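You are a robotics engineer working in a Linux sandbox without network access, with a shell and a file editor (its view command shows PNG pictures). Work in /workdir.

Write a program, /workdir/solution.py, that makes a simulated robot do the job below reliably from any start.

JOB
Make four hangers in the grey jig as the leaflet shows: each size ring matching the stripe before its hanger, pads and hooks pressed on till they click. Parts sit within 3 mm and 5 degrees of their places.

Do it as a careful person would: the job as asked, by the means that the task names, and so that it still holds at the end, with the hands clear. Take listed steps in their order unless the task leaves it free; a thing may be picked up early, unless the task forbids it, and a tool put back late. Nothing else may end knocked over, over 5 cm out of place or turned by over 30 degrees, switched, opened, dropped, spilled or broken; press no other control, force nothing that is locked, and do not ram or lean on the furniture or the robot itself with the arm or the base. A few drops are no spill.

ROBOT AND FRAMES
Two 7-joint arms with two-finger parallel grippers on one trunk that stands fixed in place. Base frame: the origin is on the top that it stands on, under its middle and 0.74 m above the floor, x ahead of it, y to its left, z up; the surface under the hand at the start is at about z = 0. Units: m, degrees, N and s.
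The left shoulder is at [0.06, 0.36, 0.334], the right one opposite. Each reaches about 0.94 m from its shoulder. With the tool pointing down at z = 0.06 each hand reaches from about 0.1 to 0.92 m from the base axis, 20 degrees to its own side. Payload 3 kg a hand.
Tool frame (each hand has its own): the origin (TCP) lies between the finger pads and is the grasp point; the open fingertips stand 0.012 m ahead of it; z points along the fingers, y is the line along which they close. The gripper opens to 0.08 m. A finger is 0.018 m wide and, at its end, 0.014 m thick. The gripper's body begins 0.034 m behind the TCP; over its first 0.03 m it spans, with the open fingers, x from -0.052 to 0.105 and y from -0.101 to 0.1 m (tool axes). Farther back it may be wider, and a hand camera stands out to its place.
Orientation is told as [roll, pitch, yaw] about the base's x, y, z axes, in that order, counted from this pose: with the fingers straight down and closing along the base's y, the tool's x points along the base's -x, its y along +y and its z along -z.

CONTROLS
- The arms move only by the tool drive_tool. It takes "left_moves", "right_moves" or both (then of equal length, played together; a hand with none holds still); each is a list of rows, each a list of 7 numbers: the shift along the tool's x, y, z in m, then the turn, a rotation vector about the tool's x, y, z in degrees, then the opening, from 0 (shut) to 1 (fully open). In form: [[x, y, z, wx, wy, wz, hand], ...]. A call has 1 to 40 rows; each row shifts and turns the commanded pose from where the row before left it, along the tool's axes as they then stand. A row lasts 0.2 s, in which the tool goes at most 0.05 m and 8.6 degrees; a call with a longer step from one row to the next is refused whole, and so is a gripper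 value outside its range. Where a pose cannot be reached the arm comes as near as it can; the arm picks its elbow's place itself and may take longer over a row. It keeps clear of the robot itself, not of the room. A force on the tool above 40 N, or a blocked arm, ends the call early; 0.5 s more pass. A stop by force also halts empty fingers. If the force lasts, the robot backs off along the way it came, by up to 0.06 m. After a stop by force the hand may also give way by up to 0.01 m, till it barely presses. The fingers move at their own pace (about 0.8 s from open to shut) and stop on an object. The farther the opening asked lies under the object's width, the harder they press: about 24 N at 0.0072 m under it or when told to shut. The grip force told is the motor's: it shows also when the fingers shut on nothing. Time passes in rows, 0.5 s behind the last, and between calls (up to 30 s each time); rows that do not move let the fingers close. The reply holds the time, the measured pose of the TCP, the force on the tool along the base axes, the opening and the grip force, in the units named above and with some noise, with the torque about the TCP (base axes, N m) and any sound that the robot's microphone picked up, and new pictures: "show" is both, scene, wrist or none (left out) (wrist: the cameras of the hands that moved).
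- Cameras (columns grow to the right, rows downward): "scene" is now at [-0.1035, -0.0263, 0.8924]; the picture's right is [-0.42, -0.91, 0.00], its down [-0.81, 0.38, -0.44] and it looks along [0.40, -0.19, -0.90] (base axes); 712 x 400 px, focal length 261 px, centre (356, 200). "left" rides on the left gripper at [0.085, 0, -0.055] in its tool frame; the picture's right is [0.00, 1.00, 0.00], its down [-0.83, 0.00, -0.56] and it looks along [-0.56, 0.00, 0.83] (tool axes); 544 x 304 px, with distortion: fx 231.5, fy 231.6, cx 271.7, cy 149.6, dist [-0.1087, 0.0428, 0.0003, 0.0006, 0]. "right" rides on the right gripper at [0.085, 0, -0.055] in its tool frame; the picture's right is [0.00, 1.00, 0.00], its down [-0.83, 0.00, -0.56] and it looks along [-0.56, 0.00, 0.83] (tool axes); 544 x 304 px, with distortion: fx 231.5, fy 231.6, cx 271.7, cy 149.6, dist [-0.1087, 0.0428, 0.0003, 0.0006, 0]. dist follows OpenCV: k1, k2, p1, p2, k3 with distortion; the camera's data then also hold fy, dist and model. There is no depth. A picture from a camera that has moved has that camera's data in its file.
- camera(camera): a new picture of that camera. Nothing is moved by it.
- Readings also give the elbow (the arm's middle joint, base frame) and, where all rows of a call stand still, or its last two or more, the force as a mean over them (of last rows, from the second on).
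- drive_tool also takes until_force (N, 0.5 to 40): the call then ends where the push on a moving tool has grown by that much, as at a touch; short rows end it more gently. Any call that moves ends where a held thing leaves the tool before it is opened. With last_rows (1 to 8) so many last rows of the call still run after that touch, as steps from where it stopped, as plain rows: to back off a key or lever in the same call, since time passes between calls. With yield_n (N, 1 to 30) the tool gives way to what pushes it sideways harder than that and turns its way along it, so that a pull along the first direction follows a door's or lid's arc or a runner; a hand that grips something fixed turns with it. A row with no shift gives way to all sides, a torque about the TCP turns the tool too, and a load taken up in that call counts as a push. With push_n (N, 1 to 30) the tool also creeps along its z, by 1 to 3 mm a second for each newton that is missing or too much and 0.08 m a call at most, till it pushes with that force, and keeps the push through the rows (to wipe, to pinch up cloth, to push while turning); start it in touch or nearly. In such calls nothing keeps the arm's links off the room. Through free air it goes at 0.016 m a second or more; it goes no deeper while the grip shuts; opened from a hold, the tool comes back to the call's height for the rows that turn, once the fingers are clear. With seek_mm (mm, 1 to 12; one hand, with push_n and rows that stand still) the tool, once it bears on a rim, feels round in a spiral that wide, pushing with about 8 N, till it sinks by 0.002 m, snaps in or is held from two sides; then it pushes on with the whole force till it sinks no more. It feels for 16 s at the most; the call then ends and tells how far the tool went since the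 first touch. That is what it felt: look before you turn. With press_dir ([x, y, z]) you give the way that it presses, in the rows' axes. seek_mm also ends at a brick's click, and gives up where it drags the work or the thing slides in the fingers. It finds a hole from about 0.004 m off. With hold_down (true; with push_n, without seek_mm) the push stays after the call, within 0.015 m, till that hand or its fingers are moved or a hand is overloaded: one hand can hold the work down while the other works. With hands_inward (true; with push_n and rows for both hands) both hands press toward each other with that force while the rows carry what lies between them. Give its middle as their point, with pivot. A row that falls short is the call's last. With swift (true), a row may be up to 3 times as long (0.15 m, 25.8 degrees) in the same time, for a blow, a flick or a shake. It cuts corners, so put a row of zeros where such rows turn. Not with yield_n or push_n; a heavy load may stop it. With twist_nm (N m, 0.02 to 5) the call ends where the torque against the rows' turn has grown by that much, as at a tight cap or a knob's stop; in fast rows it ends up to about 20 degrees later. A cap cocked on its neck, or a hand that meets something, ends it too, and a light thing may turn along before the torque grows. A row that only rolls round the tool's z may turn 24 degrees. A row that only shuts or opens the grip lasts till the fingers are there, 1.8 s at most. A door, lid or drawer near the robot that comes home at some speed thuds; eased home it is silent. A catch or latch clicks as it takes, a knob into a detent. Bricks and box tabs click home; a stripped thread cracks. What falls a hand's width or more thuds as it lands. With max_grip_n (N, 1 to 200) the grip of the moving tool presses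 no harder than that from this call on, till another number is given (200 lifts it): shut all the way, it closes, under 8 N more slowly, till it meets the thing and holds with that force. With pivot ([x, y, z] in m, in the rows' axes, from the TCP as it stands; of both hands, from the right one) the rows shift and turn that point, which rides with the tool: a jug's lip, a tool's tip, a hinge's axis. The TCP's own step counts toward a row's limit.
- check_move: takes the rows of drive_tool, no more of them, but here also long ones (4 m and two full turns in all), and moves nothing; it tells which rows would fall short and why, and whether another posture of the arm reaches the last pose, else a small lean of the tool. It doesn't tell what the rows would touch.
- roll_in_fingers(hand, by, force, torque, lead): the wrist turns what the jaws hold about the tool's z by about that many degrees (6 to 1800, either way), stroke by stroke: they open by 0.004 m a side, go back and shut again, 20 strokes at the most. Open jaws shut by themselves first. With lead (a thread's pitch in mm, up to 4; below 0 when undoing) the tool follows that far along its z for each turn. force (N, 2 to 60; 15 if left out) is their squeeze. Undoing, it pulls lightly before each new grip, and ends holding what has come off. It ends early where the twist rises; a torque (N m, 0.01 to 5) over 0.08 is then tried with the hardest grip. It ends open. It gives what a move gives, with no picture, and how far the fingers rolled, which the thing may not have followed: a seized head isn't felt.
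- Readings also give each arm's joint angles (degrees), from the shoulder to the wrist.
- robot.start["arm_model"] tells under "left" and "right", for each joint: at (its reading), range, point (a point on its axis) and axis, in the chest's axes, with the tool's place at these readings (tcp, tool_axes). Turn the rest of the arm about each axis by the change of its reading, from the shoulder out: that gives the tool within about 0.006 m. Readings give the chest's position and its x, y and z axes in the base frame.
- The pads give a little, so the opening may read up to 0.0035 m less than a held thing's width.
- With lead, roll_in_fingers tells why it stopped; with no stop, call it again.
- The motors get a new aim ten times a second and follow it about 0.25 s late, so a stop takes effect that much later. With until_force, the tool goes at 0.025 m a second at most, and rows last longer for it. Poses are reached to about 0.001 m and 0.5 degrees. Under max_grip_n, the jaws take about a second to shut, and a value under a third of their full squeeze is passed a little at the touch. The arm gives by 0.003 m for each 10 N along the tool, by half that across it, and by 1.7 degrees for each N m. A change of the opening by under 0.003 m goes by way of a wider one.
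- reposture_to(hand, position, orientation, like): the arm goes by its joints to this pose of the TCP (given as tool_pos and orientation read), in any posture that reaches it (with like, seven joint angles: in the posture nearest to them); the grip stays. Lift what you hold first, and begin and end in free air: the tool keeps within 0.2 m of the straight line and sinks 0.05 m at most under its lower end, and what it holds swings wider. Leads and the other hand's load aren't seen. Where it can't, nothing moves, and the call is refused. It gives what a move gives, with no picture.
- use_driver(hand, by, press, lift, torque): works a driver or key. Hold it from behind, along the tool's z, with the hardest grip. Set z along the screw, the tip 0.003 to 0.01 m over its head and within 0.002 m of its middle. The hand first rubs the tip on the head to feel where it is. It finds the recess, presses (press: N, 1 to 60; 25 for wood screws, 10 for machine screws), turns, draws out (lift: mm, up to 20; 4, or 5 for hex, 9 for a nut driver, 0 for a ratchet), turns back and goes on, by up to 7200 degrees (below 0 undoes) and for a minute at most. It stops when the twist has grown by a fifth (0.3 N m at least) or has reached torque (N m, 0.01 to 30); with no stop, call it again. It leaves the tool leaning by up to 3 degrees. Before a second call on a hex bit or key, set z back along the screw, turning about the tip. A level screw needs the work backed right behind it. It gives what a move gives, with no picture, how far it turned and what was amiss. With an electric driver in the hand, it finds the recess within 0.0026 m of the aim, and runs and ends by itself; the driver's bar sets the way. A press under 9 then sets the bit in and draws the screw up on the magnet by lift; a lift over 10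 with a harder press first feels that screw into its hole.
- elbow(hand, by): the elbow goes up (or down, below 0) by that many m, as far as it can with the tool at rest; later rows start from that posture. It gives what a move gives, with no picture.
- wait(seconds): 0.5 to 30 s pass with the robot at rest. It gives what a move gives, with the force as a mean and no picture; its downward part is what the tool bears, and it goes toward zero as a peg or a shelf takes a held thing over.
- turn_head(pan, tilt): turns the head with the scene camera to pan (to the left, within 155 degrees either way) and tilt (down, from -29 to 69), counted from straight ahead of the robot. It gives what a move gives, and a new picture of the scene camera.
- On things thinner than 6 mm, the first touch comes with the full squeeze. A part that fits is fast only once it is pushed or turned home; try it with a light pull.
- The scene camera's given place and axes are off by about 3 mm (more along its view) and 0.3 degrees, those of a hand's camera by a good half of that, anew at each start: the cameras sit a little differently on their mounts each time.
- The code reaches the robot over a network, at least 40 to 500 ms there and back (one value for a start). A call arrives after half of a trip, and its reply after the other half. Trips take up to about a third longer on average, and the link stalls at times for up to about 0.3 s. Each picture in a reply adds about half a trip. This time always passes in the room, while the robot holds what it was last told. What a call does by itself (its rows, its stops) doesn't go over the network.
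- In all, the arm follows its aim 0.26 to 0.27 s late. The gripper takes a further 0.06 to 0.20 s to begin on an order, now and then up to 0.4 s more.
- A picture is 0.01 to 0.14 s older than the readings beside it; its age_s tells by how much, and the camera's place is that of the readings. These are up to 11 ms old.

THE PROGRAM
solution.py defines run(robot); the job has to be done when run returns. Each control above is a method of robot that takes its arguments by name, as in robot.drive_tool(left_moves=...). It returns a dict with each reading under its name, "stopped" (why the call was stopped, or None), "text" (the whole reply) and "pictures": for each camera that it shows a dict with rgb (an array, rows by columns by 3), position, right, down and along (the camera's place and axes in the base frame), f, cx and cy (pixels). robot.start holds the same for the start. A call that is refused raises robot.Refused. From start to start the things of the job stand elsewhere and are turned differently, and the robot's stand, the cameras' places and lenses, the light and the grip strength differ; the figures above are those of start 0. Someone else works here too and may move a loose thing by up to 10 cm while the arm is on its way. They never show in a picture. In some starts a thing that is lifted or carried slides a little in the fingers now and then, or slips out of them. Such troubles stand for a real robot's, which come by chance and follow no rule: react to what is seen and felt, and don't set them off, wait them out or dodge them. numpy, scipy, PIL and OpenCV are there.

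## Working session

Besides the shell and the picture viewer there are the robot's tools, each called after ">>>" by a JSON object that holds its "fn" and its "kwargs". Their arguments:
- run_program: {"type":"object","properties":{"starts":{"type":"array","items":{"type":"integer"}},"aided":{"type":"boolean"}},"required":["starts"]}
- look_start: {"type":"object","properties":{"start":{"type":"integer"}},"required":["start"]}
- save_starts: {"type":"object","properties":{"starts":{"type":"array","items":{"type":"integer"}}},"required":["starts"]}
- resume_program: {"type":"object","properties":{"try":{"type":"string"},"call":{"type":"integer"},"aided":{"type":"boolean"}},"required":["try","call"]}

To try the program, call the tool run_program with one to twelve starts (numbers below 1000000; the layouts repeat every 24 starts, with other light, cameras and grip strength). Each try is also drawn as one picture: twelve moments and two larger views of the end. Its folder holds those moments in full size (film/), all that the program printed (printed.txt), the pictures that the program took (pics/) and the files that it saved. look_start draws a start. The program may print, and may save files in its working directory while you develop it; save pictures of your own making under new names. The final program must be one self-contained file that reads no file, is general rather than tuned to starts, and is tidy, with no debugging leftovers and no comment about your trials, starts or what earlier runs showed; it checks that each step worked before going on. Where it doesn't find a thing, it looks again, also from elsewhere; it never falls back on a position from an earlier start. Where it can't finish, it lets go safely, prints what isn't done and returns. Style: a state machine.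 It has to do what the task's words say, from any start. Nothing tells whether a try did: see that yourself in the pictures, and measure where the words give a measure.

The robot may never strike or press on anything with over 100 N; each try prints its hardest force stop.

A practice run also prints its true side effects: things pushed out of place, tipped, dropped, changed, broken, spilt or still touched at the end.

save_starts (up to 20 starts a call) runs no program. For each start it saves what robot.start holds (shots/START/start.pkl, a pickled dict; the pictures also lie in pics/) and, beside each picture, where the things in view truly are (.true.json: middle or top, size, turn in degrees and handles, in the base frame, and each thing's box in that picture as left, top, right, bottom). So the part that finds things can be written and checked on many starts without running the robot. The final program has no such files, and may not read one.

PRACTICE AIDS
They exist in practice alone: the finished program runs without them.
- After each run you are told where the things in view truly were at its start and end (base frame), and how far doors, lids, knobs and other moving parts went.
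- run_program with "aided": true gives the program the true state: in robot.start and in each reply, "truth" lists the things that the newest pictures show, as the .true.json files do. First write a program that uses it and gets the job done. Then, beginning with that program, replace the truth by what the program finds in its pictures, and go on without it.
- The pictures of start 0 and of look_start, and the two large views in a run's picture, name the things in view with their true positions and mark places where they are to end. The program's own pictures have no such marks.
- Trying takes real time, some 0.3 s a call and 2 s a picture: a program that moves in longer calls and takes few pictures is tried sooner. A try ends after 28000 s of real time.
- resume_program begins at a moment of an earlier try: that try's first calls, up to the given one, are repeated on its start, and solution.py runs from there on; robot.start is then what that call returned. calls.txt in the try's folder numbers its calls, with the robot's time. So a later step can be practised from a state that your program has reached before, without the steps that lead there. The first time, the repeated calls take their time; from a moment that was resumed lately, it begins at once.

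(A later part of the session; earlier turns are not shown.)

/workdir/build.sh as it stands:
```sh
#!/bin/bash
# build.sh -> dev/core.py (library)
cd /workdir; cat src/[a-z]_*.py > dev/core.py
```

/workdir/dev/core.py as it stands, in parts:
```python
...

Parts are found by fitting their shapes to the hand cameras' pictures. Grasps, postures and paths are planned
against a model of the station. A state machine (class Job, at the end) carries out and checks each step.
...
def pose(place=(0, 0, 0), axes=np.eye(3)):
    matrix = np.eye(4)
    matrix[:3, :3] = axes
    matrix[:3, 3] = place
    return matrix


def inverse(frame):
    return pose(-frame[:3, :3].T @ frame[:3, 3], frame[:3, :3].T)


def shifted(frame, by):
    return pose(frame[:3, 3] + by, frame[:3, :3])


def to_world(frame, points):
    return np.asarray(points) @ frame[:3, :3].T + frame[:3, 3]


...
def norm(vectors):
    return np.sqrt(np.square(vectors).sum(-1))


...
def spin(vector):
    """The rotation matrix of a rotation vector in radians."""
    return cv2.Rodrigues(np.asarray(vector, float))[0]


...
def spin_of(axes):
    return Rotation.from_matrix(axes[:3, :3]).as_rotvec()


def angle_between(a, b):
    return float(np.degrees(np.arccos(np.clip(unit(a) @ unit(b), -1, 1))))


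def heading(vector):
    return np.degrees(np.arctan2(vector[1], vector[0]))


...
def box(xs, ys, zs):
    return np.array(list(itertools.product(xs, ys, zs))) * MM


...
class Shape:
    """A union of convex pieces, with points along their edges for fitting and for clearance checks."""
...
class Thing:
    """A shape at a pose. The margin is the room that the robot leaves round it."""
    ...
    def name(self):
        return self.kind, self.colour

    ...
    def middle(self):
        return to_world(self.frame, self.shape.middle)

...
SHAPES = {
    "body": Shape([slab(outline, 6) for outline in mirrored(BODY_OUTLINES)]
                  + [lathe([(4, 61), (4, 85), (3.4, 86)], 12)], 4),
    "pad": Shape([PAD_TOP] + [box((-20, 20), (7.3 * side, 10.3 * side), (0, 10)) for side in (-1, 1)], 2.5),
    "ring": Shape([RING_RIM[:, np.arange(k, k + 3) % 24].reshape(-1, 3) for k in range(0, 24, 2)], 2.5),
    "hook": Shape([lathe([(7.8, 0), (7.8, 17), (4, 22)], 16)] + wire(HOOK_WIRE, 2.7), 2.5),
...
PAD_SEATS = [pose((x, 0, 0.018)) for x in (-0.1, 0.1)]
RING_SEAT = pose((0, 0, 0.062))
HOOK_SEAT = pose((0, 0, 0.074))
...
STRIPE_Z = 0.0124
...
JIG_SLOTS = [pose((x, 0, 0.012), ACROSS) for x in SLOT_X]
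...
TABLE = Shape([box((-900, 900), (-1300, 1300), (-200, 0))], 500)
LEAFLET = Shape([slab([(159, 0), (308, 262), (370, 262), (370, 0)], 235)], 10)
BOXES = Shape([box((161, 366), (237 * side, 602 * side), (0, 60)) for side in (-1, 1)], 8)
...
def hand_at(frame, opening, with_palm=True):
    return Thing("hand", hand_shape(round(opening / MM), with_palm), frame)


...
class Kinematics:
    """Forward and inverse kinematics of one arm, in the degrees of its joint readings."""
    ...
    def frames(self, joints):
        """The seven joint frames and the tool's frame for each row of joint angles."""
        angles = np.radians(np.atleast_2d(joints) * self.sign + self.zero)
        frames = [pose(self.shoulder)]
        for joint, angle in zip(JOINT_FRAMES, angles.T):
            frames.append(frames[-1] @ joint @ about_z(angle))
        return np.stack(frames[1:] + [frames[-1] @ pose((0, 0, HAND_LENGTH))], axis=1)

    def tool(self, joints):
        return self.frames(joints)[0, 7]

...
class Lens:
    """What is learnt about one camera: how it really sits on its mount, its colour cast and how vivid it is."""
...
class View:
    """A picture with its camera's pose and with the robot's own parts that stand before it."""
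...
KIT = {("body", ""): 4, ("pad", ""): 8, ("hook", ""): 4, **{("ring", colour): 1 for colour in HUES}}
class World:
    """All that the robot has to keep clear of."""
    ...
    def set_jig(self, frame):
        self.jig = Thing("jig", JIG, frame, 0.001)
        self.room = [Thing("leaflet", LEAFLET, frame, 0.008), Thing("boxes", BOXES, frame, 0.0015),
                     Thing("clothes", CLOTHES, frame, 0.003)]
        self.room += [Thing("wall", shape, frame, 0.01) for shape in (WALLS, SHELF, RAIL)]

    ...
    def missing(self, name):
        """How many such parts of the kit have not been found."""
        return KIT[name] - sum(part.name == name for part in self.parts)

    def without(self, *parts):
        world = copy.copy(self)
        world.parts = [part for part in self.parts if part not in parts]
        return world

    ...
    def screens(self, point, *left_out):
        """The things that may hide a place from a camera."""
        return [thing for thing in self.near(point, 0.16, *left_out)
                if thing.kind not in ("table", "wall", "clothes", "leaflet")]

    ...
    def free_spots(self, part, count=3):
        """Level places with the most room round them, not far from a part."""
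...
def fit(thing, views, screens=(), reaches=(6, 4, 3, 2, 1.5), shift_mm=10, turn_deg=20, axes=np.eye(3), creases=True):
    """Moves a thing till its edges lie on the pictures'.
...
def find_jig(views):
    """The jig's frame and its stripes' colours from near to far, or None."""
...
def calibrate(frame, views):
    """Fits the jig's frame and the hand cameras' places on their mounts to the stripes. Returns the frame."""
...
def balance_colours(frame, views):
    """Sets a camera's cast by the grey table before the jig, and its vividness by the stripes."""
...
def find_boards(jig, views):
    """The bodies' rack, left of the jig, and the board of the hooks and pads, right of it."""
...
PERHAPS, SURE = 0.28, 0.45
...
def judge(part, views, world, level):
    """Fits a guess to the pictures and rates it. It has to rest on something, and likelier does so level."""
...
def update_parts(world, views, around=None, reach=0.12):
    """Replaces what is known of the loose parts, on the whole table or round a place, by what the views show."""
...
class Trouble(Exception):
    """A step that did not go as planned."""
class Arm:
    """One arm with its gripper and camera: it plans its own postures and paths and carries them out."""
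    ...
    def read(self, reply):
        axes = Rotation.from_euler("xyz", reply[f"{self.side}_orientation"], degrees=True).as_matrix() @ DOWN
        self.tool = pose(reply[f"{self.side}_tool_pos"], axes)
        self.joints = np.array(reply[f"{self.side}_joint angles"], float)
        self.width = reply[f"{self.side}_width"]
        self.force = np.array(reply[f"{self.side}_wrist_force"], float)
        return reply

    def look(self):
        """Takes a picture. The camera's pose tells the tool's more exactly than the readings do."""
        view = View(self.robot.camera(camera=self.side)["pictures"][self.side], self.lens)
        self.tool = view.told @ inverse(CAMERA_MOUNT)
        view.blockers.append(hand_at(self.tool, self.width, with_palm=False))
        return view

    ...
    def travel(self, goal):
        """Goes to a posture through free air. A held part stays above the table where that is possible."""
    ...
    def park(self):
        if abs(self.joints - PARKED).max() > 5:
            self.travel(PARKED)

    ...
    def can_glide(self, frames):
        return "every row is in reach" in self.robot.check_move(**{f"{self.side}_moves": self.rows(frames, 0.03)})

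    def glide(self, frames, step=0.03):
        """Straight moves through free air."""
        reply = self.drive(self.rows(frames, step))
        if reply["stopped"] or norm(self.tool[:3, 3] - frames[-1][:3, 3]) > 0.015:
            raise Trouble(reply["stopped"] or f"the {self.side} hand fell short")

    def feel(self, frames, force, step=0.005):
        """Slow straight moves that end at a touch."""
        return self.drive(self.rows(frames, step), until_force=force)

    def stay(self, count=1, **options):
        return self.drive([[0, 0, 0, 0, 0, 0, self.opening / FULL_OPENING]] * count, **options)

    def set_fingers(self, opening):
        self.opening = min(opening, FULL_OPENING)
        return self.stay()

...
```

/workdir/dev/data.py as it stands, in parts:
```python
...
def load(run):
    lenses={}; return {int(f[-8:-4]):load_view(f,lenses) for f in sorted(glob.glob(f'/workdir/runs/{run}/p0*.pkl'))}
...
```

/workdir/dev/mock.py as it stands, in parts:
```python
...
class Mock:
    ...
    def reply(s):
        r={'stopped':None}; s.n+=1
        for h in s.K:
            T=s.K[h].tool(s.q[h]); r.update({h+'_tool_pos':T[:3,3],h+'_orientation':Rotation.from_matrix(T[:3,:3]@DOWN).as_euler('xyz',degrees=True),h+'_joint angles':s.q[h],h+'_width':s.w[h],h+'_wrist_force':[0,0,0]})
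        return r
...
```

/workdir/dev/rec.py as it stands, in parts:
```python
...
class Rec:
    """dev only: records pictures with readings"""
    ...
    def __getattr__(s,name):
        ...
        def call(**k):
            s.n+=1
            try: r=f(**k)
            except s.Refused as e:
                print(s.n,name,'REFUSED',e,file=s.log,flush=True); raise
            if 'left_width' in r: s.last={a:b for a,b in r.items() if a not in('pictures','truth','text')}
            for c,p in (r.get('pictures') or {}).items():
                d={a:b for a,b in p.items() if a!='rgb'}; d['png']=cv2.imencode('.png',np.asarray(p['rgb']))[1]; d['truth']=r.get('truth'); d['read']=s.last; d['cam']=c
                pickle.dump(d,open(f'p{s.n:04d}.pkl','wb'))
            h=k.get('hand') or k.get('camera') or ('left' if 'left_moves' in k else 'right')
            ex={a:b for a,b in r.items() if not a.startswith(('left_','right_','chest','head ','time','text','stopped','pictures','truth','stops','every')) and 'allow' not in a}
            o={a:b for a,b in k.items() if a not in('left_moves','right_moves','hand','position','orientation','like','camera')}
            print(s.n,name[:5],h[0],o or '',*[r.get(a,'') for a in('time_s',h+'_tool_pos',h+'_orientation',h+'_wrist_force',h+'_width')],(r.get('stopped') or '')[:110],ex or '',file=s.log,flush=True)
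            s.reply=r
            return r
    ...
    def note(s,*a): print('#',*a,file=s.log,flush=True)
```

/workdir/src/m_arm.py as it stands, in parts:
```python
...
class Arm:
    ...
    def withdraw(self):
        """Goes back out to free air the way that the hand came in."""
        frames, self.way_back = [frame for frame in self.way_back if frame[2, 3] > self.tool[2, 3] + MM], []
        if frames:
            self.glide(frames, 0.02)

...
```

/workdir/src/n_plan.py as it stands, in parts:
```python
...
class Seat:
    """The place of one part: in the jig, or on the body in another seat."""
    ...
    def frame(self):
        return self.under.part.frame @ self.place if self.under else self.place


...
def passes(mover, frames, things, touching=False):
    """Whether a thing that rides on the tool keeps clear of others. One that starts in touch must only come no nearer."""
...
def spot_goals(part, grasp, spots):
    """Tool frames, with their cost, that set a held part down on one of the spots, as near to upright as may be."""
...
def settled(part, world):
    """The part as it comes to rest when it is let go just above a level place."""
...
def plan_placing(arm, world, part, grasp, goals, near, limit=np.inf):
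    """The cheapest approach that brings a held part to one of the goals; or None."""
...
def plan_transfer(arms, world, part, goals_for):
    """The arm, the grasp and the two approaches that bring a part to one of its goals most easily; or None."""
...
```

```bash
cd /workdir && cut -c1-300 runs/007_start5/printed.txt | sed -n 71,100p; cut -c1-280 runs/006_start5/printed.txt | head -40; ls v; cat dev/e4.py | head -70
```

```text
   TRUE black swivel hook [0.362, 0.042, 0.133] -90.0 1
seek r 249.7 [0.3637, 0.0392, 0.1491] [0.0, 0.0, 89.9] F [-0.3, -0.2, -0.1] M [0.03, 0.01, 0.03] w 0.0052 30.0 (right hand): it sank and bears again, or is held from two sides {'the right tool went since the first touch': [0.0014, -0.0006, -0.0008], 'heard': 'snap'}
   TRUE black swivel hook [0.363, 0.041, 0.121] -90.0 0
pull r 252.6 [0.3635, 0.0393, 0.1516] [0.0, 0.1, 89.9] F [-0.5, 0.0, -0.6] M [-0.01, 0.01, 0.02] w 0.0052 30.0  
open r 253.9 [0.3635, 0.0393, 0.1516] [0.0, 0.0, 89.9] F [0.7, 0.6, 0.3] M [0.01, -0.03, 0.02] w 0.03 0.1  
   TRUE black swivel hook [0.363, 0.041, 0.121] -90.0 0
pick fine 2 [ 0.9 -0.3 -0.3] [0.4, 0.1, -90.1]
[22.9, 10.4, -16.7, 159.3, 15.6, 10.7, -98.9]
grip l 12.2 [0.4346, 0.3447, 0.0625] [0.3, 0.1, -90.1] F [-0.4, 0.4, 0.5] M [0.06, 0.07, 0.07] w 0.0116 30.0  
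up l 14.1 [0.4371, 0.3446, 0.082] [0.4, 0.1, -90.1] F [0.9, 0.0, -0.1] M [0.02, 0.01, -0.01] w 0.0116 30.0  
pre fine 2 [-0.2 -0.2 -1.2] [-0.2, 0.1, -89.6]
   TRUE white hanger body [0.418, 0.04, 0.069] -90.0 1
down l 26.3 [0.4184, 0.0391, 0.0661] [0.1, 0.0, -90.0] F [1.0, -0.6, 0.2] M [0.03, 0.0, -0.03] w 0.0116 30.2 stopped in row 9 (left hand): the force on the tool changed by as much as was asked; the commanded pose now lies on the row's line, as far along as the tool got 
open l 27.6 [0.4176, 0.0393, 0.0662] [0.1, 0.0, -90.0] F [0.4, -0.2, -1.0] M [0.01, 0.0, -0.02] w 0.0298 0.0  
   TRUE white hanger body [0.419, 0.04, 0.055] -90.0 0
pick fine 2 [-0.1  0.2  0.5] [-0.1, 0.0, -90.2]
[26.8, 5.9, -20.1, 166.9, 14.7, 7.9, -97.9]
grip l 37.1 [0.3892, 0.3442, 0.0635] [0.3, 0.0, -89.8] F [0.2, 0.4, -0.3] M [0.06, -0.02, -0.03] w 0.0119 30.3  
up l 39.0 [0.3899, 0.3444, 0.0836] [0.3, 0.0, -89.7] F [0.3, 0.3, -0.9] M [0.01, 0.01, -0.02] w 0.0119 30.1  
pre fine 2 [1.2 0.8 0.7] [0.0, -0.2, -89.9]
   TRUE white hanger body [0.364, 0.042, 0.069] -90.0 0
down l 49.9 [0.365, 0.0405, 0.078] [-0.1, -0.1, -89.8] F [-1.2, 0.1, 0.6] M [0.1, 0.02, 0.07] w 0.0119 30.2 stopped in row 5 (left hand): the force on the tool changed by as much as was asked; the commanded pose now lies on the row's line, as far along as the tool got 
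seek l 56.0 [0.3631, 0.0399, 0.0673] [0.3, 0.9, -90.3] F [0.4, -0.9, 0.5] M [-0.03, 0.01, 0.01] w 0.0119 30.0 stopped in row 3 (left hand): it sank and bears again, or is held from two sides; the commanded pose is now the measured one {'the left tool went since the first touch': 
open l 57.4 [0.3631, 0.0399, 0.0672] [0.3, 0.9, -90.3] F [-0.1, -0.2, -0.5] M [0.0, 0.01, -0.02] w 0.0297 0.0  
   TRUE white hanger body [0.363, 0.041, 0.055] -90.0 0
 l 64.0 [0.3456, 0.3414, 0.0735] [-0.2, 0.0, -90.1] F [-0.4, 0.1, -0.3] M [-0.01, 0.0, -0.01] w 0.0297 0.0  {'left hand out of reach, approached as far as the arm can': "row 3 (row 3: the arm would meet the robot's body; short by 0.011 m and 0.0 degrees)"}
 l 65.1 [0.3454, 0.3415, 0.0734] [-0.2, 0.1, -90.1] F [0.4, 0.5, 1.0] M [-0.02, 0.01, 0.03] w 0.0297 0.1  {'left hand out of reach, approached as far as the arm can': "row 1 (row 1: the arm would meet the robot's body; short by 0.006 m and 0.0 degrees)"}
 l 66.2 [0.3454, 0.3415, 0.0734] [-0.2, 0.1, -90.1] F [-0.1, 0.9, -0.2] M [-0.02, -0.02, -0.03] w 0.0297 0.2  {'left hand out of reach, approached as far as the arm can': "row 1 (row 1: the arm would meet the robot's body; short by 0.007 m and 0.0 degrees)"}
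 l 67.3 [0.3454, 0.3415, 0.0734] [-0.2, 0.1, -90.1] F [0.1, -0.3, 0.6] M [0.0, 0.01, -0.01] w 0.0297 0.1  {'left hand out of reach, approached as far as the arm can': "row 1 (row 1: the arm would meet the robot's body; short by 0.006 m and 0.0 degrees)"}
pick fine 2 [-0.6 -3.5 10.4] [-0.2, 0.1, -90.1]
[73.0, -4.8, -79.7, 173.7, -33.0, 8.8, -64.1]
grip l 68.8 [0.3456, 0.3426, 0.0733] [-0.2, 0.1, -90.1] F [0.6, -0.1, 0.2] M [0.03, 0.02, 0.0] w 0.0114 29.9  
up l 70.8 [0.3454, 0.3449, 0.0929] [-0.2, 0.1, -90.1] F [-0.3, -0.6, 0.3] M [0.01, -0.01, 0.03] w 0.0114 29.9  
 l 77.2 [0.3098, 0.0435, 0.0869] [0.3, 0.3, -89.9] F [-0.8, 0.8, 1.8] M [0.07, 0.01, 0.05] w 0.0117 29.8 stopped in row 3 (left hand): the force on the tool passed its limit at 40 N (the readings are from after the stop); the commanded pose is now the measured one {'stops so far'
 l 78.2 [0.3094, 0.0412, 0.0868] [0.5, 0.2, -89.8] F [0.7, 1.9, 13.9] M [0.28, -0.07, 0.03] w 0.0117 29.7  {'stops so far': '1, the hardest at 40 N'}
 l 79.3 [0.3085, 0.0411, 0.0866] [0.4, -0.2, -89.9] F [2.2, 7.7, 24.5] M [0.13, -0.23, -0.11] w 0.0115 29.3  {'stops so far': '1, the hardest at 40 N'}
 l 80.5 [0.3074, 0.0406, 0.0866] [0.1, -0.3, -90.0] F [2.2, 3.2, 31.0] M [0.12, -0.25, 0.17] w 0.0115 30.1  {'stops so far': '1, the hardest at 40 N'}
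pre fine 2 [ 1.4 -0.9  5.6] [0.1, -0.3, -90.0]
   TRUE white hanger body [0.308, 0.043, 0.066] -90.0 2
down l 82.4 [0.3065, 0.0401, 0.0864] [0.0, -0.3, -90.0] F [-0.8, 1.8, 2.5] M [-0.13, 0.0, 0.03] w 0.0115 29.8 stopped in row 2 (left hand): the force on the tool changed by as much as was asked; the commanded pose now lies on the row's line, as far along as the tool got {'stops s
seek l 86.0 [0.3061, 0.0402, 0.0811] [0.2, 1.6, -89.9] F [0.1, -0.5, 1.7] M [-0.13, 0.01, 0.02] w 0.0113 30.0 stopped in row 3 (left hand): it sank and bears again, or is held from two sides; the commanded pose is now the measured one {'the left tool went since the first touch': 
open l 88.2 [0.3049, 0.0391, 0.0809] [0.2, 1.6, -89.9] F [0.7, 0.1, -0.8] M [0.0, 0.01, 0.01] w 0.0303 0.1  {'stops so far': '1, the hardest at 40 N'}
   TRUE white hanger body [0.307, 0.044, 0.061] -90.0 2
 l 90.3 [0.3052, 0.0387, 0.1907] [0.3, 1.5, -89.9] F [-0.9, -0.3, -0.2] M [0.01, 0.03, 0.0] w 0.0303 0.0  {'stops so far': '1, the hardest at 40 N'}
 l 94.8 [0.3007, 0.2802, 0.1851] [0.2, 0.6, -90.2] F [-0.2, 1.2, -0.5] M [-0.03, 0.0, 0.04] w 0.0303 0.0  {'left hand out of reach, approached as far as the arm can': "row 6 (row 6: the arm would meet the robot's body; short by 0.02 m and 0.0 degrees)", 'stops so far': '1, the ha
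 l 95.9 [0.3006, 0.28, 0.1853] [0.2, 0.6, -90.2] F [0.5, -0.3, 0.4] M [0.04, 0.04, 0.02] w 0.0303 0.0  {'left hand out of reach, approached as far as the arm can': "row 1 (row 1: the arm would meet the robot's body; short by 0.036 m and 0.0 degrees)", 'stops so far': '1, the hard
a.png
b.png
c.png
d.png
dist.png
sc0.png
sc1.png
sc2.png
def run(robot):
    b=Bot(robot); L,H='left','right'
    b.go(L,[.45,.4,.25],yp(0))
    for k,(p,w,T,pitch,dx,dy) in enumerate([([.359,-.193,.008],66,[.4185,-.06],0,0,0),([.35,-.323,.008],-10,[.4185,.14],30,0.0015,0),([.338,-.384,.008],70,[.3625,-.06],0,0,.003)]):
        b.open[H]=.04/.08; p=np.array(p); hz=.014+.003*(pitch>0)
        b.go(H,[p[0],p[1],.16],yp(w,pitch)); b.fine(H,p+[0,0,hz+.03],yp(w,pitch),tag='hover');b.snap(H,f'padh{k}'); b.fine(H,p+[0,0,hz],yp(w,pitch),tag='pick')
        b.grip(H,0,tag='grip'); b.by(H,[0,0,.14]); b.truth(H,'pad',f'padup{k}')
        b.go(H,[*T,.16],yp(90,pitch)); b.fine(H,[T[0]+dx,T[1]+dy,.022+hz+.018],yp(90,pitch),tag='pre'); b.truth(H,'pad',f'padpre{k}')
        b.by(H,[0,0,-.022],step=.002,until_force=4,tag='down'); b.truth(H,'pad')
        d=list(b.cmd[H][1].T@[0,0,-1])
        if k==0: b.still(H,10,push_n=10,press_dir=d,tag='push10');b.still(H,10,push_n=20,press_dir=d,tag='push20')
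        else: b.still(H,3,push_n=20,seek_mm=4,press_dir=d,tag='seek')
        b.truth(H,'pad')
        b.by(H,[0,0,.003],step=.0005,until_force=3,tag='pull')
        b.grip(H,.035,tag='open'); b.by(H,[0,0,.04]); b.truth(H,'pad',f'padend{k}'); b.by(H,[0,0,.08])
    b.open[H]=.5; p=np.array([.181,-.028,0])
    b.go(H,p+[0,0,.16],yp(90)); b.fine(H,p+[0,0,.04],yp(90)); b.snap(H,'ringh'); b.fine(H,p+[0,0,.0135],yp(90),tag='ring'); b.grip(H,0,tag='grip'); b.by(H,[0,0,.14]); b.truth(H,'ring','ringup')
    b.go(H,[.3625,.0405,.16],yp(90)); b.fine(H,[.3625,.0405,.0135+.102],yp(90),tag='pre'); b.truth(H,'ring','ringpre')
    b.by(H,[0,0,-.04],step=.003,until_force=4,tag='down'); b.truth(H,'ring')
    if b.pose(H)[0][2]>.09: b.still(H,3,push_n=8,seek_mm=4,tag='seek')
    b.grip(H,.04,tag='open'); b.by(H,[0,0,.05]); b.truth(H,'ring','ringend');b.by(H,[0,0,.05])
    b.open[H]=.35; p=np.array([.425,-.476,0]); hz=.062
    b.go(H,p+[0,0,.18],yp(127)); b.fine(H,p+[0,0,.1],yp(127)); b.snap(H,'hookh'); b.fine(H,p+[0,0,hz],yp(127),tag='hook'); b.grip(H,0,tag='grip'); b.by(H,[0,0,.14]); b.truth(H,'hook','hookup')
    b.go(H,[.3625,.0405,.2],yp(90)); b.fine(H,[.3625,.0405,hz+.102],yp(90),tag='pre'); b.truth(H,'hook','hookpre')
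    b.by(H,[0,0,-.025],step=.002,until_force=3,tag='down'); b.truth(H,'hook')
    b.still(H,3,push_n=20,seek_mm=4,tag='seek'); b.truth(H,'hook','hookin')
    b.by(H,[0,0,.003],step=.0005,until_force=3,tag='pull')
    b.grip(H,.03,tag='open'); b.by(H,[0,0,.04]); b.truth(H,'hook','hookend')
```

```bash
cd /workdir && python - <<'E'
import re
p='src/c_shapes.py'; s=open(p).read()
s=s.replace('''LEAFLET = Shape(''','''CLUTTER = Shape([box((-384, 166), (-600, 600), (0, 90))], 500)
LEAFLET = Shape(''')
open(p,'w').write(s)
p='src/n_plan.py'; s=open(p).read()
s=s.rstrip('\n')+'''


def in_the_way(arms, world, part, goals_for):
    """The loose parts that hinder a transfer: a list for its start and one for its end."""
    loose = [other for other in world.parts if not other.fitted and other is not part]
    plan = plan_transfer(arms, world.without(*loose), part, goals_for)
    if not plan:
        return [], []
    _, grasp, *ways = plan
    return [[other for other in loose
             if not (passes(hand_at(way.frames[0], way.opening), way.frames, [other])
                     and passes(replace(part, frame=way.frames[0] @ grasp.hold), way.frames, [other], True))]
            for way in ways]


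'''
open(p,'w').write(s)
E
cat > src/z_job.py <<'E'
# ------------------------------------------------------------------------------------------------------- the job

@dataclass
class Fitting:
    """How a kind of part goes into its seat: how deep, the force of a touch and of the push home, and if it clicks."""
    depth: float
    touch: float
    push: float
    clicks: bool


FITTINGS = {"body": Fitting(0.010, 5, 10, False), "pad": Fitting(0.014, 4, 18, True),
            "ring": Fitting(0.024, 3, 8, False), "hook": Fitting(0.012, 3, 20, True)}
SURVEY_PLACES = ((-0.13, 0.1), (0.09, 0.1), (0.09, 0.3), (0.09, 0.5), (-0.13, 0.5), (-0.13, 0.3))
MOST_SETBACKS, MOST_SEARCHES = 60, 3


def leaflet_seats(jig, colours):
    """All seats in the leaflet's order: bodies, pads, rings, hooks. Hanger 1 is the farthest."""
    bodies = [Seat(f"body of hanger {number}", ("body", ""), jig @ slot) for number, slot in enumerate(JIG_SLOTS[::-1], 1)]
    steps = [[(body, ("pad", ""), place) for body in bodies for place in PAD_SEATS],
             [(body, ("ring", colour), RING_SEAT) for body, colour in zip(bodies, colours[::-1])],
             [(body, ("hook", ""), HOOK_SEAT) for body in bodies]]
    return bodies + [Seat(body.label.replace("body", name[0]), name, place, body) for step in steps for body, name, place in step]


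class Job:
    """The state machine. Each state is a method that returns the next state; a Trouble leads to the state recover."""

    def __init__(self, robot):
        self.robot = robot
        models = {side: Kinematics(side, robot.start) for side in ("left", "right")}
        self.world = World([model.shoulder for model in models.values()])
        self.arms = [Arm(robot, side, model, self.world) for side, model in models.items()]
        self.arms[0].other, self.arms[1].other = self.arms[::-1]
        self.seats, self.setbacks, self.bad_grasps, self.searches = [], [], [], 0
        self.part = self.arm = self.grasp = self.picking = self.placing = None

    def run(self, state):
        while state:
            try:
                state = state()
            except Trouble as trouble:
                print(f"Setback in {state.__name__}: {trouble}")
                self.setbacks.append(self.part.middle if self.part else np.zeros(3))
                state = self.recover if len(self.setbacks) < MOST_SETBACKS else self.finish

    # What the states share.

    @property
    def due_seats(self):
        """The open seats of the leaflet's first unfinished step."""
        empty = [seat for seat in self.seats if not seat.part]
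        return [seat for seat in empty if seat.name[0] == empty[0].name[0]]

    def setbacks_at(self, part):
        return sum(norm(place - part.middle) < 0.02 for place in self.setbacks)

    def arms_for(self, place):
        return sorted(self.arms, key=lambda arm: abs(norm((place - arm.kinematics.shoulder)[:2]) - 0.4))

    def table_views(self):
        """Each arm's pictures of the jig and of its own half of the table; from other sides with each search."""
        views, jig = [], self.world.jig.frame
        for arm, side in zip(self.arms, (1, -1)):
            arm.other.park()
            for yaw in (-90, -170, -10):
                views += arm.view(to_world(jig, STRIPE_Z * Z), (0.23, 0.3), yaws=side * yaw + np.array([0, -20, 20]),
                                  pitches=(15, 25, 34))
            yaws = side * (np.array([0, -30, 30]) + (0, -70, 70)[self.searches % 3])
            for x, y in SURVEY_PLACES:
                tries = (arm.view(to_world(jig, (x + ahead, side * y, 0)), (0.3,), yaws=yaws, pitches=(34, 45)[:1 + (x < 0)])
                         for ahead in (0, 0.04, 0.08))
                views += next(filter(None, tries), [])
        return views

    def close_view(self, part, views):
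        """One more picture of a part, from another side than the given ones."""
        for arm in self.arms_for(part.middle):
            arm.other.park()
            found = arm.view(part.middle, (0.19, 0.23, 0.27), unlike=views, hidden_by=self.world.screens(part.middle, part))
            if found:
                return found
        return []

    def goals(self, make_goals, places):
        """The goals of the chosen part for any grasp. They cost more for a grasp like one that has failed."""
        def goals_for(grasp):
            failures = sum(norm(bad.point - grasp.point) < 0.01 and np.trace(bad.tool[:3, :3].T @ grasp.tool[:3, :3]) > 2.9
                           for bad in self.bad_grasps)
            return [(cost + 2 * failures, tool, seat) for cost, tool, seat in make_goals(self.part, grasp, places)]
        return goals_for

    def check_hold(self):
        """Makes sure that the part is still in the fingers, and measures how it sits there."""
        arm, part = self.arm, self.part
        if arm.width < 0.002:
            raise Trouble(f"the {part.kind} slipped out of the fingers")
        view = arm.look()
        part.frame = arm.tool @ arm.hold
        fit(part, [view], reaches=(4, 3, 2, 1.5, 1), shift_mm=(3, 0.2, 0.2), turn_deg=(0.3, 1, 0.3), axes=arm.tool[:3, :3])
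        arm.hold = inverse(arm.tool) @ part.frame

    def go_in(self, way):
        """From free air to just above a contact."""
        if not self.arm.can_glide(way.frames[1::-1]):
            raise self.arm.bar(way.posture, "cannot reach down")
        self.arm.way_back = way.frames[1:]
        self.arm.glide(way.frames[1:2])

    @property
    def goal(self):
        """The frame that the part is to have at the end of its transfer."""
        return self.placing.frames[0] @ self.grasp.hold

    # The states.

    def find_station(self):
        pictures = itertools.chain([self.robot.start["pictures"]["scene"]],
                                   (self.robot.turn_head(pan=pan, tilt=62)["pictures"]["scene"] for pan in (0, 40, -40)),
                                   (self.robot.camera(camera=arm.side)["pictures"][arm.side] for arm in self.arms))
        found = next(filter(None, (find_jig([View(picture, Lens())]) for picture in pictures)), None)
        if not found:
            return self.finish
        self.world.set_jig(found[0])
        self.world.room.append(Thing("wall", CLUTTER, found[0]))
        return self.survey

    def survey(self):
        """Measures the jig, the cameras and the boards, and finds the parts."""
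        self.arms[0].park()
        views = self.table_views()
        found = find_jig([view for view in views if norm(view.eye - self.world.jig.middle) < 0.25])
        jig = calibrate(found[0], views) if found else None
        if jig is None:
            self.searches += 1
            raise Trouble("the jig's stripes are not clear in the pictures")
        for arm in self.arms:
            balance_colours(jig, [view for view in views if view.lens is arm.lens])
        self.world.set_jig(jig)
        self.world.boards = find_boards(jig, views)
        self.seats = leaflet_seats(jig, found[1])
        update_parts(self.world, views)
        return self.choose

    def search(self):
        """Looks over the whole table again for parts that are missing."""
        if self.searches >= MOST_SEARCHES:
            return self.finish
        update_parts(self.world, self.table_views())
        self.searches += 1
        return self.choose

    def choose(self):
        """Takes a part for the step that is due. Hooks that lie go first, while there is most room in the jig."""
        if not self.due_seats:
            return self.final_check
        names = {seat.name for seat in self.due_seats}
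        parts = [part for part in self.world.parts if part.name in names and not part.fitted and self.setbacks_at(part) < 8]
        if not parts:
            return self.search
        self.part = min(parts, key=lambda part: self.setbacks_at(part) - part.certainty
                        - (part.kind == "hook" and part.tilt > 20))
        return self.inspect

    def inspect(self):
        """Looks closely at the chosen part from two sides, or from more till its pose is clear."""
        sought, views = self.part, []
        for _ in range(4):
            views += self.close_view(sought, views)
            if len(views) > 1:
                update_parts(self.world, views[-3:], sought.middle)
                near = [part for part in self.world.parts
                        if part.name == sought.name and not part.fitted and norm(part.middle - sought.middle) < 0.025]
                sought = min(near, key=lambda part: norm(part.middle - sought.middle), default=sought)
                if near and sought.certainty > (PERHAPS if sought.kind == "body" else SURE) and (sought.tilt < 5 or len(views) > 2):
                    break
        if len(views) < 2 or sought not in self.world.parts:
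            raise Trouble(f"no {sought.kind} is to be seen where it was")
        self.part = sought
        return self.plan

    def plan(self):
        """Straight into a seat if that can be done. Else the part, or what is in its way, first goes to a free spot."""
        arms, world, part = self.arms_for(self.part.middle), self.world, self.part
        to_seat = self.goals(seat_goals, [seat for seat in self.due_seats if seat.name == part.name])
        plan = plan_transfer(arms, world, part, to_seat)
        hindrances = [] if plan else in_the_way(arms, world, part, to_seat)[1]
        if not plan and not hindrances:
            to_spot = self.goals(spot_goals, world.free_spots(part))
            plan = plan_transfer(arms, world, part, to_spot)
            hindrances = [] if plan else in_the_way(arms, world, part, to_spot)[0]
        if plan:
            self.arm, self.grasp, self.picking, self.placing = plan
            return self.pick
        if hindrances and self.setbacks_at(hindrances[0]) < 4:
            self.setbacks.append(part.middle)
            self.part = hindrances[0]
            return self.inspect
        raise Trouble(f"there is no way to take the {part.kind}")

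    def pick(self):
        arm, part, grasp = self.arm, self.part, self.grasp
        arm.other.park()
        arm.travel(self.picking.posture)
        arm.set_fingers(self.picking.opening)
        self.go_in(self.picking)
        seen = judge(replace(part), [arm.look()], self.world.without(part), level=True)
        if seen.certainty < 0.15 or norm(seen.middle - part.middle) > 0.004:
            raise Trouble(f"the {part.kind} is not where it was")
        self.bad_grasps.append(grasp)
        arm.feel([grasp.tool], 4)
        if norm(arm.tool[:3, 3] - grasp.tool[:3, 3]) > 0.004:
            raise Trouble(f"the fingers met something on their way to the {part.kind}")
        arm.set_fingers(0)
        if arm.width < 0.002 or not grasp.rough and abs(arm.width + 0.0005 - grasp.width) > 0.002:
            arm.set_fingers(self.picking.opening)
            raise Trouble(f"the fingers did not close on the {part.kind} as planned")
        error = inverse(arm.tool) @ grasp.tool
        arm.held, arm.hold = part, pose(error[:3, 3] * (X + Z), spin(spin_of(error) * Y)) @ grasp.hold
        return self.carry

    def carry(self):
        self.arm.withdraw()
        self.check_hold()
        self.arm.travel(self.placing.posture)
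        self.go_in(self.placing)
        self.check_hold()
        return self.insert if self.placing.seat else self.set_down

    def insert(self):
        """Lowers the part till it touches, feels for the way in if it bears on a rim, and pushes it home."""
        arm, fitting = self.arm, FITTINGS[self.part.kind]
        home, up = self.goal @ inverse(arm.hold), self.goal[:3, 2]
        press = {"push_n": fitting.push, "press_dir": (-up @ home[:3, :3]).tolist()}
        arm.feel([shifted(home, (fitting.depth + 0.005) * up)], fitting.touch)
        replies = [arm.feel([shifted(home, (fitting.depth + 0.003) * up), shifted(home, -0.003 * up)], fitting.touch, 0.002)]
        if (arm.tool[:3, 3] - home[:3, 3]) @ up > 0.003:
            replies.append(arm.stay(3, seek_mm=4, **press))
        if fitting.clicks and not any("snap" in reply.get("heard", "") for reply in replies):
            replies.append(arm.stay(8, **press))
        clicked = any("snap" in reply.get("heard", "") for reply in replies)
        if not (clicked if fitting.clicks else (arm.tool[:3, 3] - home[:3, 3]) @ up < 0.003):
            raise Trouble(f"the {self.placing.seat.label} did not go home")
        self.placing.seat.part, self.part.fitted, self.searches = self.part, True, 0
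        return self.release

    def set_down(self):
        self.arm.feel([shifted(self.goal @ inverse(self.arm.hold), -0.006 * Z)], 2, 0.003)
        self.setbacks.append(self.grasp.point)
        return self.release

    def release(self):
        arm, part = self.arm, self.part
        part.frame = self.goal if part.fitted else settled(replace(part, frame=arm.tool @ arm.hold), self.world).frame
        arm.set_fingers(self.placing.opening)
        arm.held = None
        arm.withdraw()
        arm.look()
        return self.choose

    def recover(self):
        """Brings the hand back to free air. What it still holds is set down, to be taken anew."""
        arm = self.arm
        if arm and arm.held and arm.width < 0.002:
            self.world.parts.remove(arm.held)
            arm.held = None
        for hand in self.arms:
            hand.withdraw()
        if arm and arm.held:
            goals = spot_goals(self.part, self.grasp, self.world.free_spots(self.part))
            self.placing = plan_placing(arm, self.world, self.part, self.grasp, goals, arm.joints) or self.picking
            return self.carry
        return self.choose if self.seats else self.survey

    def final_check(self):
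        return self.finish

    def finish(self):
        """Clears the hands and tells what is not done."""
        for arm in self.arms:
            with suppress(Trouble):
                arm.withdraw()
                arm.park()
        undone = [seat.label for seat in self.seats if not seat.part] if self.seats else ["the jig was not found"]
        print("Not done: " + ", ".join(undone) if undone else "All four hangers are made.")


def run(robot):
    job = Job(robot)
    job.run(job.find_station)
E
cat > dev/main.py <<'E'


# ---- dev only
import io, traceback, base64, zlib
np.set_printoptions(precision=4,suppress=True,linewidth=200)
def _named(): 
    G=globals(); d={k:v for k,v in G.items() if isinstance(v,Shape)}; d.update(SHAPES); d.update({k:v for k,v in G.items() if isinstance(v,type) and k in('Thing','Seat','Grasp','Approach','World','Arm','Kinematics','Lens','Job','Shape','Transfer')}); return d
def freeze(job):
    ids={id(v):k for k,v in _named().items()}; ids[id(job.robot)]='robot'
    class P(pickle.Pickler):
        def persistent_id(s,o): return 'view' if isinstance(o,View) else ids.get(id(o))
    b=io.BytesIO(); P(b).dump(job); return zlib.compress(b.getvalue())
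def thaw(data,robot):
    N=_named(); N['robot']=robot; N['view']=None
    class U(pickle.Unpickler):
        def persistent_load(s,k): return N[k]
    return U(io.BytesIO(zlib.decompress(data))).load()
def _truth(robot,part):
    T=[t for t in getattr(robot,'truth',None) or [] if t['name'].endswith(part.kind)]
    if not T: return ''
    t=min(T,key=lambda t:norm(part.middle-t['centre'])); return f"TRUE d{((t['centre']-part.middle)*1000).round(1)} yaw{t['yaw']:.0f} tilt{t['tilt']}"
def _desc(p): return f"{p.colour}{p.kind}{p.middle.round(3)} yaw{heading(p.frame[:,0]):.0f} tilt{p.tilt:.0f} c{p.certainty:.2f}" if p else ''
STATES='find_station survey search choose inspect plan pick carry insert set_down release verify recover final_check finish check_hold'.split()
def _wrap(name):
    f=getattr(Job,name)
    def g(self,*a,**k):
        r=self.robot
        if not hasattr(r,'note'): return f(self,*a,**k)
        r.states.append((r.n,name,freeze(self))); c=_time.process_time()
        try: out=f(self,*a,**k)
        except Trouble as e:
            r.note('TROUBLE',name,e,_desc(self.part),self.part and _truth(r,self.part)); print(f'[{r.n}]',end=' '); raise
        ex=''
        if name=='plan' and out.__name__=='pick':
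            ex=f"{self.arm.side} w{self.grasp.width*1000:.0f} open{self.picking.opening*1000:.0f} rough{self.grasp.rough} lean{[round(angle_between(x.frames[0][:3,2],-Z)) for x in(self.picking,self.placing)]} -> {self.placing.seat.label if self.placing.seat else 'STAGE'} {self.goal[:3,3].round(3)}"
            if not self.placing.seat: print(f'[{r.n}] stage {self.part.kind} t{self.part.tilt:.0f}')
        if name in('survey','search'): ex=f"missing {[k for k in KIT if self.world.missing(k)]}"
        r.note(name,'>',getattr(out,'__name__',out),f'cpu{_time.process_time()-c:.1f}',_desc(self.part),_truth(r,self.part) if self.part and name in('inspect','check_hold','release','verify') else '',ex)
        if name=='choose': pickle.dump(r.states,open('states.pkl','wb'))
        return out
    g.__name__=name; setattr(Job,name,g)
for _n in STATES:
    if hasattr(Job,_n): _wrap(_n)
RESUME=None
def run(robot):
    cv2.setNumThreads(1)
    robot=Rec(robot); robot.states=[]
    try:
        if RESUME:
            job=thaw(base64.b64decode(RESUME[1]),robot); robot.n=RESUME[2]+1
            for a in job.arms: a.read(robot.start)
            job.run(getattr(job,RESUME[0]))
        else:
            job=Job(robot); job.run(job.find_station)
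    except Exception: print(traceback.format_exc()[-900:])
    pickle.dump(robot.states,open('states.pkl','wb'))
    print('calls',robot.n,'real',round(_time.time()-robot.t0),'cpu',round(_time.process_time()-robot.c0))
MOST_SETBACKS=25
E
sed -i "s/            s.reply=r$/            s.reply=r\n            if r.get('pictures'): s.truth=r.get('truth')/" dev/rec.py
cat > mk.sh <<'E'
#!/bin/bash
cd /workdir; ./build.sh; cat dev/core.py dev/rec.py dev/main.py > solution.py; cp solution.py dev/full.py; python -c "import solution"
E
chmod +x mk.sh; ./mk.sh; export OMP_NUM_THREADS=1 OPENBLAS_NUM_THREADS=1; cd dev; time python t17.py x 16 22 5 6
```

```text
16: pad[ 0.3  -0.53]t90 r w40+8 35/36 stage19 1s | pad[ 0.16 -0.11]t0 l w40+8 0/0 stage0 2s | pad[ 0.4  -0.28]t3 r w40+8 3/0 stage0 2s | hook[ 0.14 -0.54]t96 r w16+8 52/36 stage8 1s | hook[ 0.18 -0.44]t96 r w16+8 35/50 stage81 1s | hook[ 0.3  -0.57]t96 r w16+8 52/36 stage8 1s | hook[ 0.19 -0.34]t0 l w5+8 35/35  1s
22: pad[ 0.2  -0.23]t90 l w40+8 44/33 stage13 1s | pad[ 0.46 -0.2 ]t0 r w38+8R 12/12 stage0 1s | ring[0.49 0.4 ]t91 l w24+8R 24/50 stage19 1s | hook[ 0.18 -0.33]t96 l w16+8 24/33 stage87 1s | hook[ 0.34 -0.25]t96 r w16+3 53/36 stage8 1s | hook[ 0.48 -0.29]t0 r w38+8R 0/0 stage0 2s
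5: pad[ 0.2  -0.26]t23 r w40+2 12/35 stage0 2s | pad[ 0.18 -0.44]t0 r w44+8R 35/35 stage0 7s | ring[0.49 0.35]t91 l w22+5 24/50 stage17 1s | hook[ 0.18 -0.4 ]t96 l w42+8R 24/25 stage97 3s | hook[ 0.34 -0.31]t96 r w16+8 52/36 stage8 1s
6: pad[ 0.21 -0.25]t22 l w40+8 12/34 stage0 1s | pad[ 0.17 -0.34]t0 r w44+8R 44/44 stage0 2s | pad[ 0.06 -0.5 ]t0 r w40+8 44/44 stage0 4s | left arm has no free path left [-60. -40.   0. 150.   0.  70. -45.] [-60. -40.   0. 150.   0.  70. -45.] [-129.   35.   95.  171.  -38.   72.   29.] | ring[0.16 0.39]t0 l w22+8 44/44  1s | hook[ 0.47 -0.4 ]t53 r w16+8 11/53  0s | hook[ 0.19 -0.4 ]t0 r w16+8 44/44 stage0 3s
real	1m1.705s
user	1m48.027s
sys	0m0.694s
```

>>> {"fn": "run_program", "kwargs": {"starts": [0,1,3], "aided": true}}

```text
start 0: the program ran to its end; ended at 1228 s after 723 calls; force stops 1, the hardest at 40 N; side effects: none; picture: runs/014_start0/film.png
truly, at the start (base frame, m): white hanger body middle [0.302, 0.145, 0.051], turned -90.0 degrees; yellow size ring middle [0.199, 0.141, 0.006], turned -90.0 degrees; white hanger body middle [0.346, 0.145, 0.051], turned -90.0 degrees; red size ring middle [0.167, 0.002, 0.006], turned 124.0 degrees; white hanger body middle [0.39, 0.145, 0.051], turned -90.0 degrees; green size ring middle [0.211, 0.271, 0.01], turned 31.0 degrees; white hanger body middle [0.434, 0.145, 0.051], turned -90.0 degrees; blue size ring middle [0.25, 0.04, 0.014], turned 93.0 degrees; grey shoulder pad middle [0.178, -0.25, 0.009], turned -15.0 degrees; black swivel hook middle [0.312, -0.342, 0.043], turned 19.0 degrees; grey shoulder pad middle [0.284, -0.695, 0.009], turned 0.0 degrees; grey shoulder pad middle [0.164, -0.144, 0.009], turned -17.0 degrees; black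 swivel hook middle [0.39, -0.68, 0.035], turned -46.0 degrees; grey shoulder pad middle [0.356, -0.498, 0.017], turned 60.0 degrees; grey shoulder pad middle [0.182, -0.312, 0.009], turned 52.0 degrees; grey shoulder pad middle [0.312, -0.413, 0.017], turned -44.0 degrees
truly, at the end (base frame, m): white hanger body middle [0.307, -0.16, 0.055], turned -90.0 degrees; yellow size ring middle [0.199, 0.141, 0.006], turned -90.0 degrees; white hanger body middle [0.419, -0.16, 0.055], turned -90.0 degrees; red size ring middle [0.167, 0.002, 0.006], turned 124.0 degrees; white hanger body middle [0.363, -0.16, 0.055], turned -90.0 degrees; green size ring middle [0.21, 0.272, 0.01], turned 29.0 degrees; white hanger body middle [0.251, -0.16, 0.055], turned -90.0 degrees; blue size ring middle [0.249, 0.04, 0.014], turned 93.0 degrees; grey shoulder pad middle [0.307, -0.26, 0.039], turned -90.0 degrees; grey shoulder pad middle [0.251, -0.06, 0.039], turned 90.0 degrees; black swivel hook middle [0.312, -0.342, 0.043], turned 19.0 degrees; grey shoulder pad middle [0.363, -0.06, 0.039], turned 90.0 degrees; grey shoulder pad middle [0.307, -0.06, 0.039], turned -90.0 degrees; black swivel hook middle [0.39, -0.68, 0.035], turned -46.0 degrees; grey shoulder pad middle [0.419, -0.06, 0.039], turned 90.0 degrees; grey shoulder pad middle [0.182, -0.312, 0.009], turned 52.0 degrees
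[211] Setback in carry: the right arm has no free path
[226] stage pad t0
[228] Setback in pick: the right arm has no free path
[249] Setback in pick: the right arm has no free path
[309] stage pad t0
[362] Setback in pick: the right arm cannot reach down
[379] Setback in pick: the right arm has no free path
[384] stage pad t0
[389] Setback in pick: the left arm has no free path
[401] Setback in pick: the right arm has no free path
[405] stage pad t0
[410] Setback in pick: the left arm has no free path
[420] Setback in pick: the right arm has no free path
[433] Setback in pick: the right arm cannot reach down
[441] stage pad t0
[445] Setback in pick: the left arm cannot reach down
[454] stage pad t0
[460] Setback in pick: the left arm has no free path
[474] Setback in pick: the right arm cannot reach down
[481] stage pad t0
[533] stage pad t0
[537] Setback in pick: the left arm has no free path
[574] stage pad t0
[580] Setback in pick: the right arm cannot reach down
[586] stage pad t0
[592] Setback in pick: the left arm has no free path
[598] stage pad t0
[604] Setback in pick: the left arm has no free path
Not done: pad of hanger 4, ring of hanger 1, ring of hanger 2, ring of hanger 3, ring of hanger 4, hook of hanger 1, hook of hanger 2, hook of hanger 3, hook of hanger 4
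calls 723 real 1342 cpu 208

start 1: the program ran to its end; ended at 1110 s after 748 calls; force stops 1, the hardest at 42 N; side effects: coat yellow is still touched; picture: runs/014_start1/film.png
truly, at the start (base frame, m): white hanger body middle [0.302, 0.445, 0.051], turned -90.0 degrees; white hanger body middle [0.346, 0.445, 0.051], turned -90.0 degrees; white hanger body middle [0.39, 0.445, 0.051], turned -90.0 degrees; green size ring middle [0.152, 0.143, 0.006], turned 102.0 degrees; white hanger body middle [0.434, 0.445, 0.051], turned -90.0 degrees; blue size ring middle [0.296, 0.604, 0.006], turned 8.0 degrees; grey shoulder pad middle [0.357, -0.172, 0.017], turned 29.0 degrees; grey shoulder pad middle [0.453, -0.253, 0.014], turned 12.0 degrees; black swivel hook middle [0.333, -0.352, 0.035], turned -165.0 degrees; grey shoulder pad middle [0.316, -0.091, 0.017], turned -17.0 degrees; grey shoulder pad middle [0.189, -0.125, 0.009], turned 71.0 degrees; black swivel hook middle [0.305, -0.256, 0.043], turned -112.0 degrees; grey shoulder pad middle [0.17, -0.047, 0.009], turned -124.0 degrees; grey shoulder pad middle [0.455, -0.039, 0.011], turned -101.0 degrees; black swivel hook middle [0.381, -0.252, 0.043], turned 85.0 degrees; grey shoulder pad middle [0.438, -0.129, 0.017], turned -40.0 degrees
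truly, at the end (base frame, m): white hanger body middle [0.307, 0.14, 0.055], turned -90.0 degrees; yellow size ring middle [0.107, 0.506, 0.091], turned -81.0 degrees; white hanger body middle [0.251, 0.141, 0.055], turned 90.0 degrees; red size ring middle [0.211, 0.431, 0.01], turned -85.0 degrees; white hanger body middle [0.418, 0.141, 0.055], turned -90.0 degrees; green size ring middle [0.363, 0.14, 0.08], turned 173.0 degrees; white hanger body middle [0.363, 0.141, 0.055], turned -90.0 degrees; grey shoulder pad middle [0.363, 0.041, 0.039], turned -90.0 degrees; grey shoulder pad middle [0.251, 0.041, 0.039], turned -90.0 degrees; black swivel hook middle [0.333, -0.352, 0.035], turned -165.0 degrees; grey shoulder pad middle [0.419, 0.041, 0.039], turned -89.0 degrees; grey shoulder pad middle [0.307, 0.04, 0.039], turned 91.0 degrees; black swivel hook middle [0.306, -0.256, 0.043], turned -112.0 degrees; grey shoulder pad middle [0.418, 0.241, 0.039], turned -90.0 degrees; grey shoulder pad middle [0.25, 0.241, 0.039], turned -90.0 degrees; black swivel hook middle [0.382, -0.252, 0.043], turned 85.0 degrees
[48] Setback in pick: the left arm has no free path
[254] stage pad t0
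[260] Setback in pick: the left arm cannot reach down
[292] stage pad t90
[319] stage pad t90
[359] Setback in insert: the pad of hanger 4 did not go home
[397] Setback in insert: the pad of hanger 3 did not go home
[455] Setback in insert: the pad of hanger 3 did not go home
[474] stage pad t0
[480] Setback in pick: the left arm cannot reach down
[488] stage pad t178
[525] Setback in carry: the left arm has no free path
[539] stage pad t2
[543] Setback in pick: the left arm cannot reach down
[554] Setback in pick: the pad is not where it was
[563] stage pad t0
[597] Setback in carry: the left arm has no free path
[647] Setback in carry: the right arm has no free path
[741] Setback in carry: the left arm has no free path
[743] Setback in carry: the left arm has no free path
[745] Setback in carry: the left arm has no free path
[747] Setback in carry: the left arm has no free path
Not done: ring of hanger 1, ring of hanger 3, ring of hanger 4, hook of hanger 1, hook of hanger 2, hook of hanger 3, hook of hanger 4
calls 748 real 1278 cpu 93

start 3: the program ran to its end; ended at 383 s after 228 calls; force stops 0; side effects: coat pad31 is still touched; picture: runs/014_start3/film.png
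truly, at the start (base frame, m): white hanger body middle [0.302, 0.145, 0.051], turned -90.0 degrees; yellow size ring middle [0.468, 0.157, 0.014], turned -86.0 degrees; white hanger body middle [0.346, 0.145, 0.051], turned -90.0 degrees; red size ring middle [0.194, 0.067, 0.006], turned -67.0 degrees; white hanger body middle [0.39, 0.145, 0.051], turned -90.0 degrees; green size ring middle [0.182, -0.123, 0.006], turned 152.0 degrees; white hanger body middle [0.434, 0.145, 0.051], turned -90.0 degrees; blue size ring middle [0.144, 0.146, 0.006], turned -22.0 degrees; grey shoulder pad middle [0.303, -0.534, 0.017], turned -179.0 degrees; grey shoulder pad middle [0.143, -0.21, 0.009], turned 139.0 degrees; black swivel hook middle [0.277, -0.645, 0.006], turned 160.0 degrees; grey shoulder pad middle [0.332, -0.374, 0.017], turned 63.0 degrees; black swivel hook middle [0.484, -0.575, 0.035], turned 89.0 degrees; grey shoulder pad middle [0.447, -0.439, 0.015], turned 130.0 degrees; black swivel hook middle [0.33, -0.487, 0.043], turned 92.0 degrees; black swivel hook middle [0.434, -0.569, 0.043], turned 44.0 degrees
truly, at the end (base frame, m): white hanger body middle [0.307, -0.16, 0.055], turned -90.0 degrees; yellow size ring middle [0.469, 0.157, 0.014], turned -86.0 degrees; white hanger body middle [0.419, -0.16, 0.055], turned -90.0 degrees; red size ring middle [0.194, 0.067, 0.006], turned -67.0 degrees; white hanger body middle [0.363, -0.16, 0.055], turned -90.0 degrees; green size ring middle [0.182, -0.123, 0.006], turned 152.0 degrees; white hanger body middle [0.251, -0.16, 0.055], turned -90.0 degrees; blue size ring middle [0.144, 0.146, 0.006], turned -22.0 degrees; grey shoulder pad middle [0.361, -0.565, 0.017], turned 174.0 degrees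; grey shoulder pad middle [0.143, -0.21, 0.009], turned 139.0 degrees; black swivel hook middle [0.277, -0.645, 0.006], turned 160.0 degrees; grey shoulder pad middle [0.332, -0.374, 0.017], turned 63.0 degrees; grey shoulder pad middle [0.137, -0.585, 0.009], turned -158.0 degrees; black swivel hook middle [0.484, -0.575, 0.035], turned 89.0 degrees; grey shoulder pad middle [0.447, -0.439, 0.015], turned 130.0 degrees; grey shoulder pad middle [0.165, -0.49, 0.009], turned 4.0 degrees
[153] Setback in pick: the left arm has no free path
[164] Setback in pick: the pad is not where it was
[183] Setback in carry: the right arm has no free path
[185] Setback in carry: the right arm has no free path
[187] Setback in carry: the right arm has no free path
[189] Setback in carry: the right arm has no free path
[191] Setback in carry: the right arm has no free path
[193] Setback in carry: the right arm has no free path
[195] Setback in carry: the right arm has no free path
[197] Setback in carry: the right arm has no free path
[199] Setback in carry: the right arm has no free path
[201] Setback in carry: the right arm has no free path
[203] Setback in carry: the right arm has no free path
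[205] Setback in carry: the right arm has no free path
[207] Setback in carry: the right arm has no free path
[209] Setback in carry: the right arm has no free path
[211] Setback in carry: the right arm has no free path
[213] Setback in carry: the right arm has no free path
[215] Setback in carry: the right arm has no free path
[217] Setback in carry: the right arm has no free path
[219] Setback in carry: the right arm has no free path
[221] Setback in carry: the right arm has no free path
[223] Setback in carry: the right arm has no free path
[225] Setback in carry: the right arm has no free path
[227] Setback in carry: the right arm has no free path
Not done: pad of hanger 1, pad of hanger 1, pad of hanger 2, pad of hanger 2, pad of hanger 3, pad of hanger 3, pad of hanger 4, pad of hanger 4, ring of hanger 1, ring of hanger 2, ring of hanger 3, ring of hanger 4, hook of hanger 1, hook of hanger 2, hook of hanger 3, hook of hanger 4
calls 228 real 334 cpu 46
```

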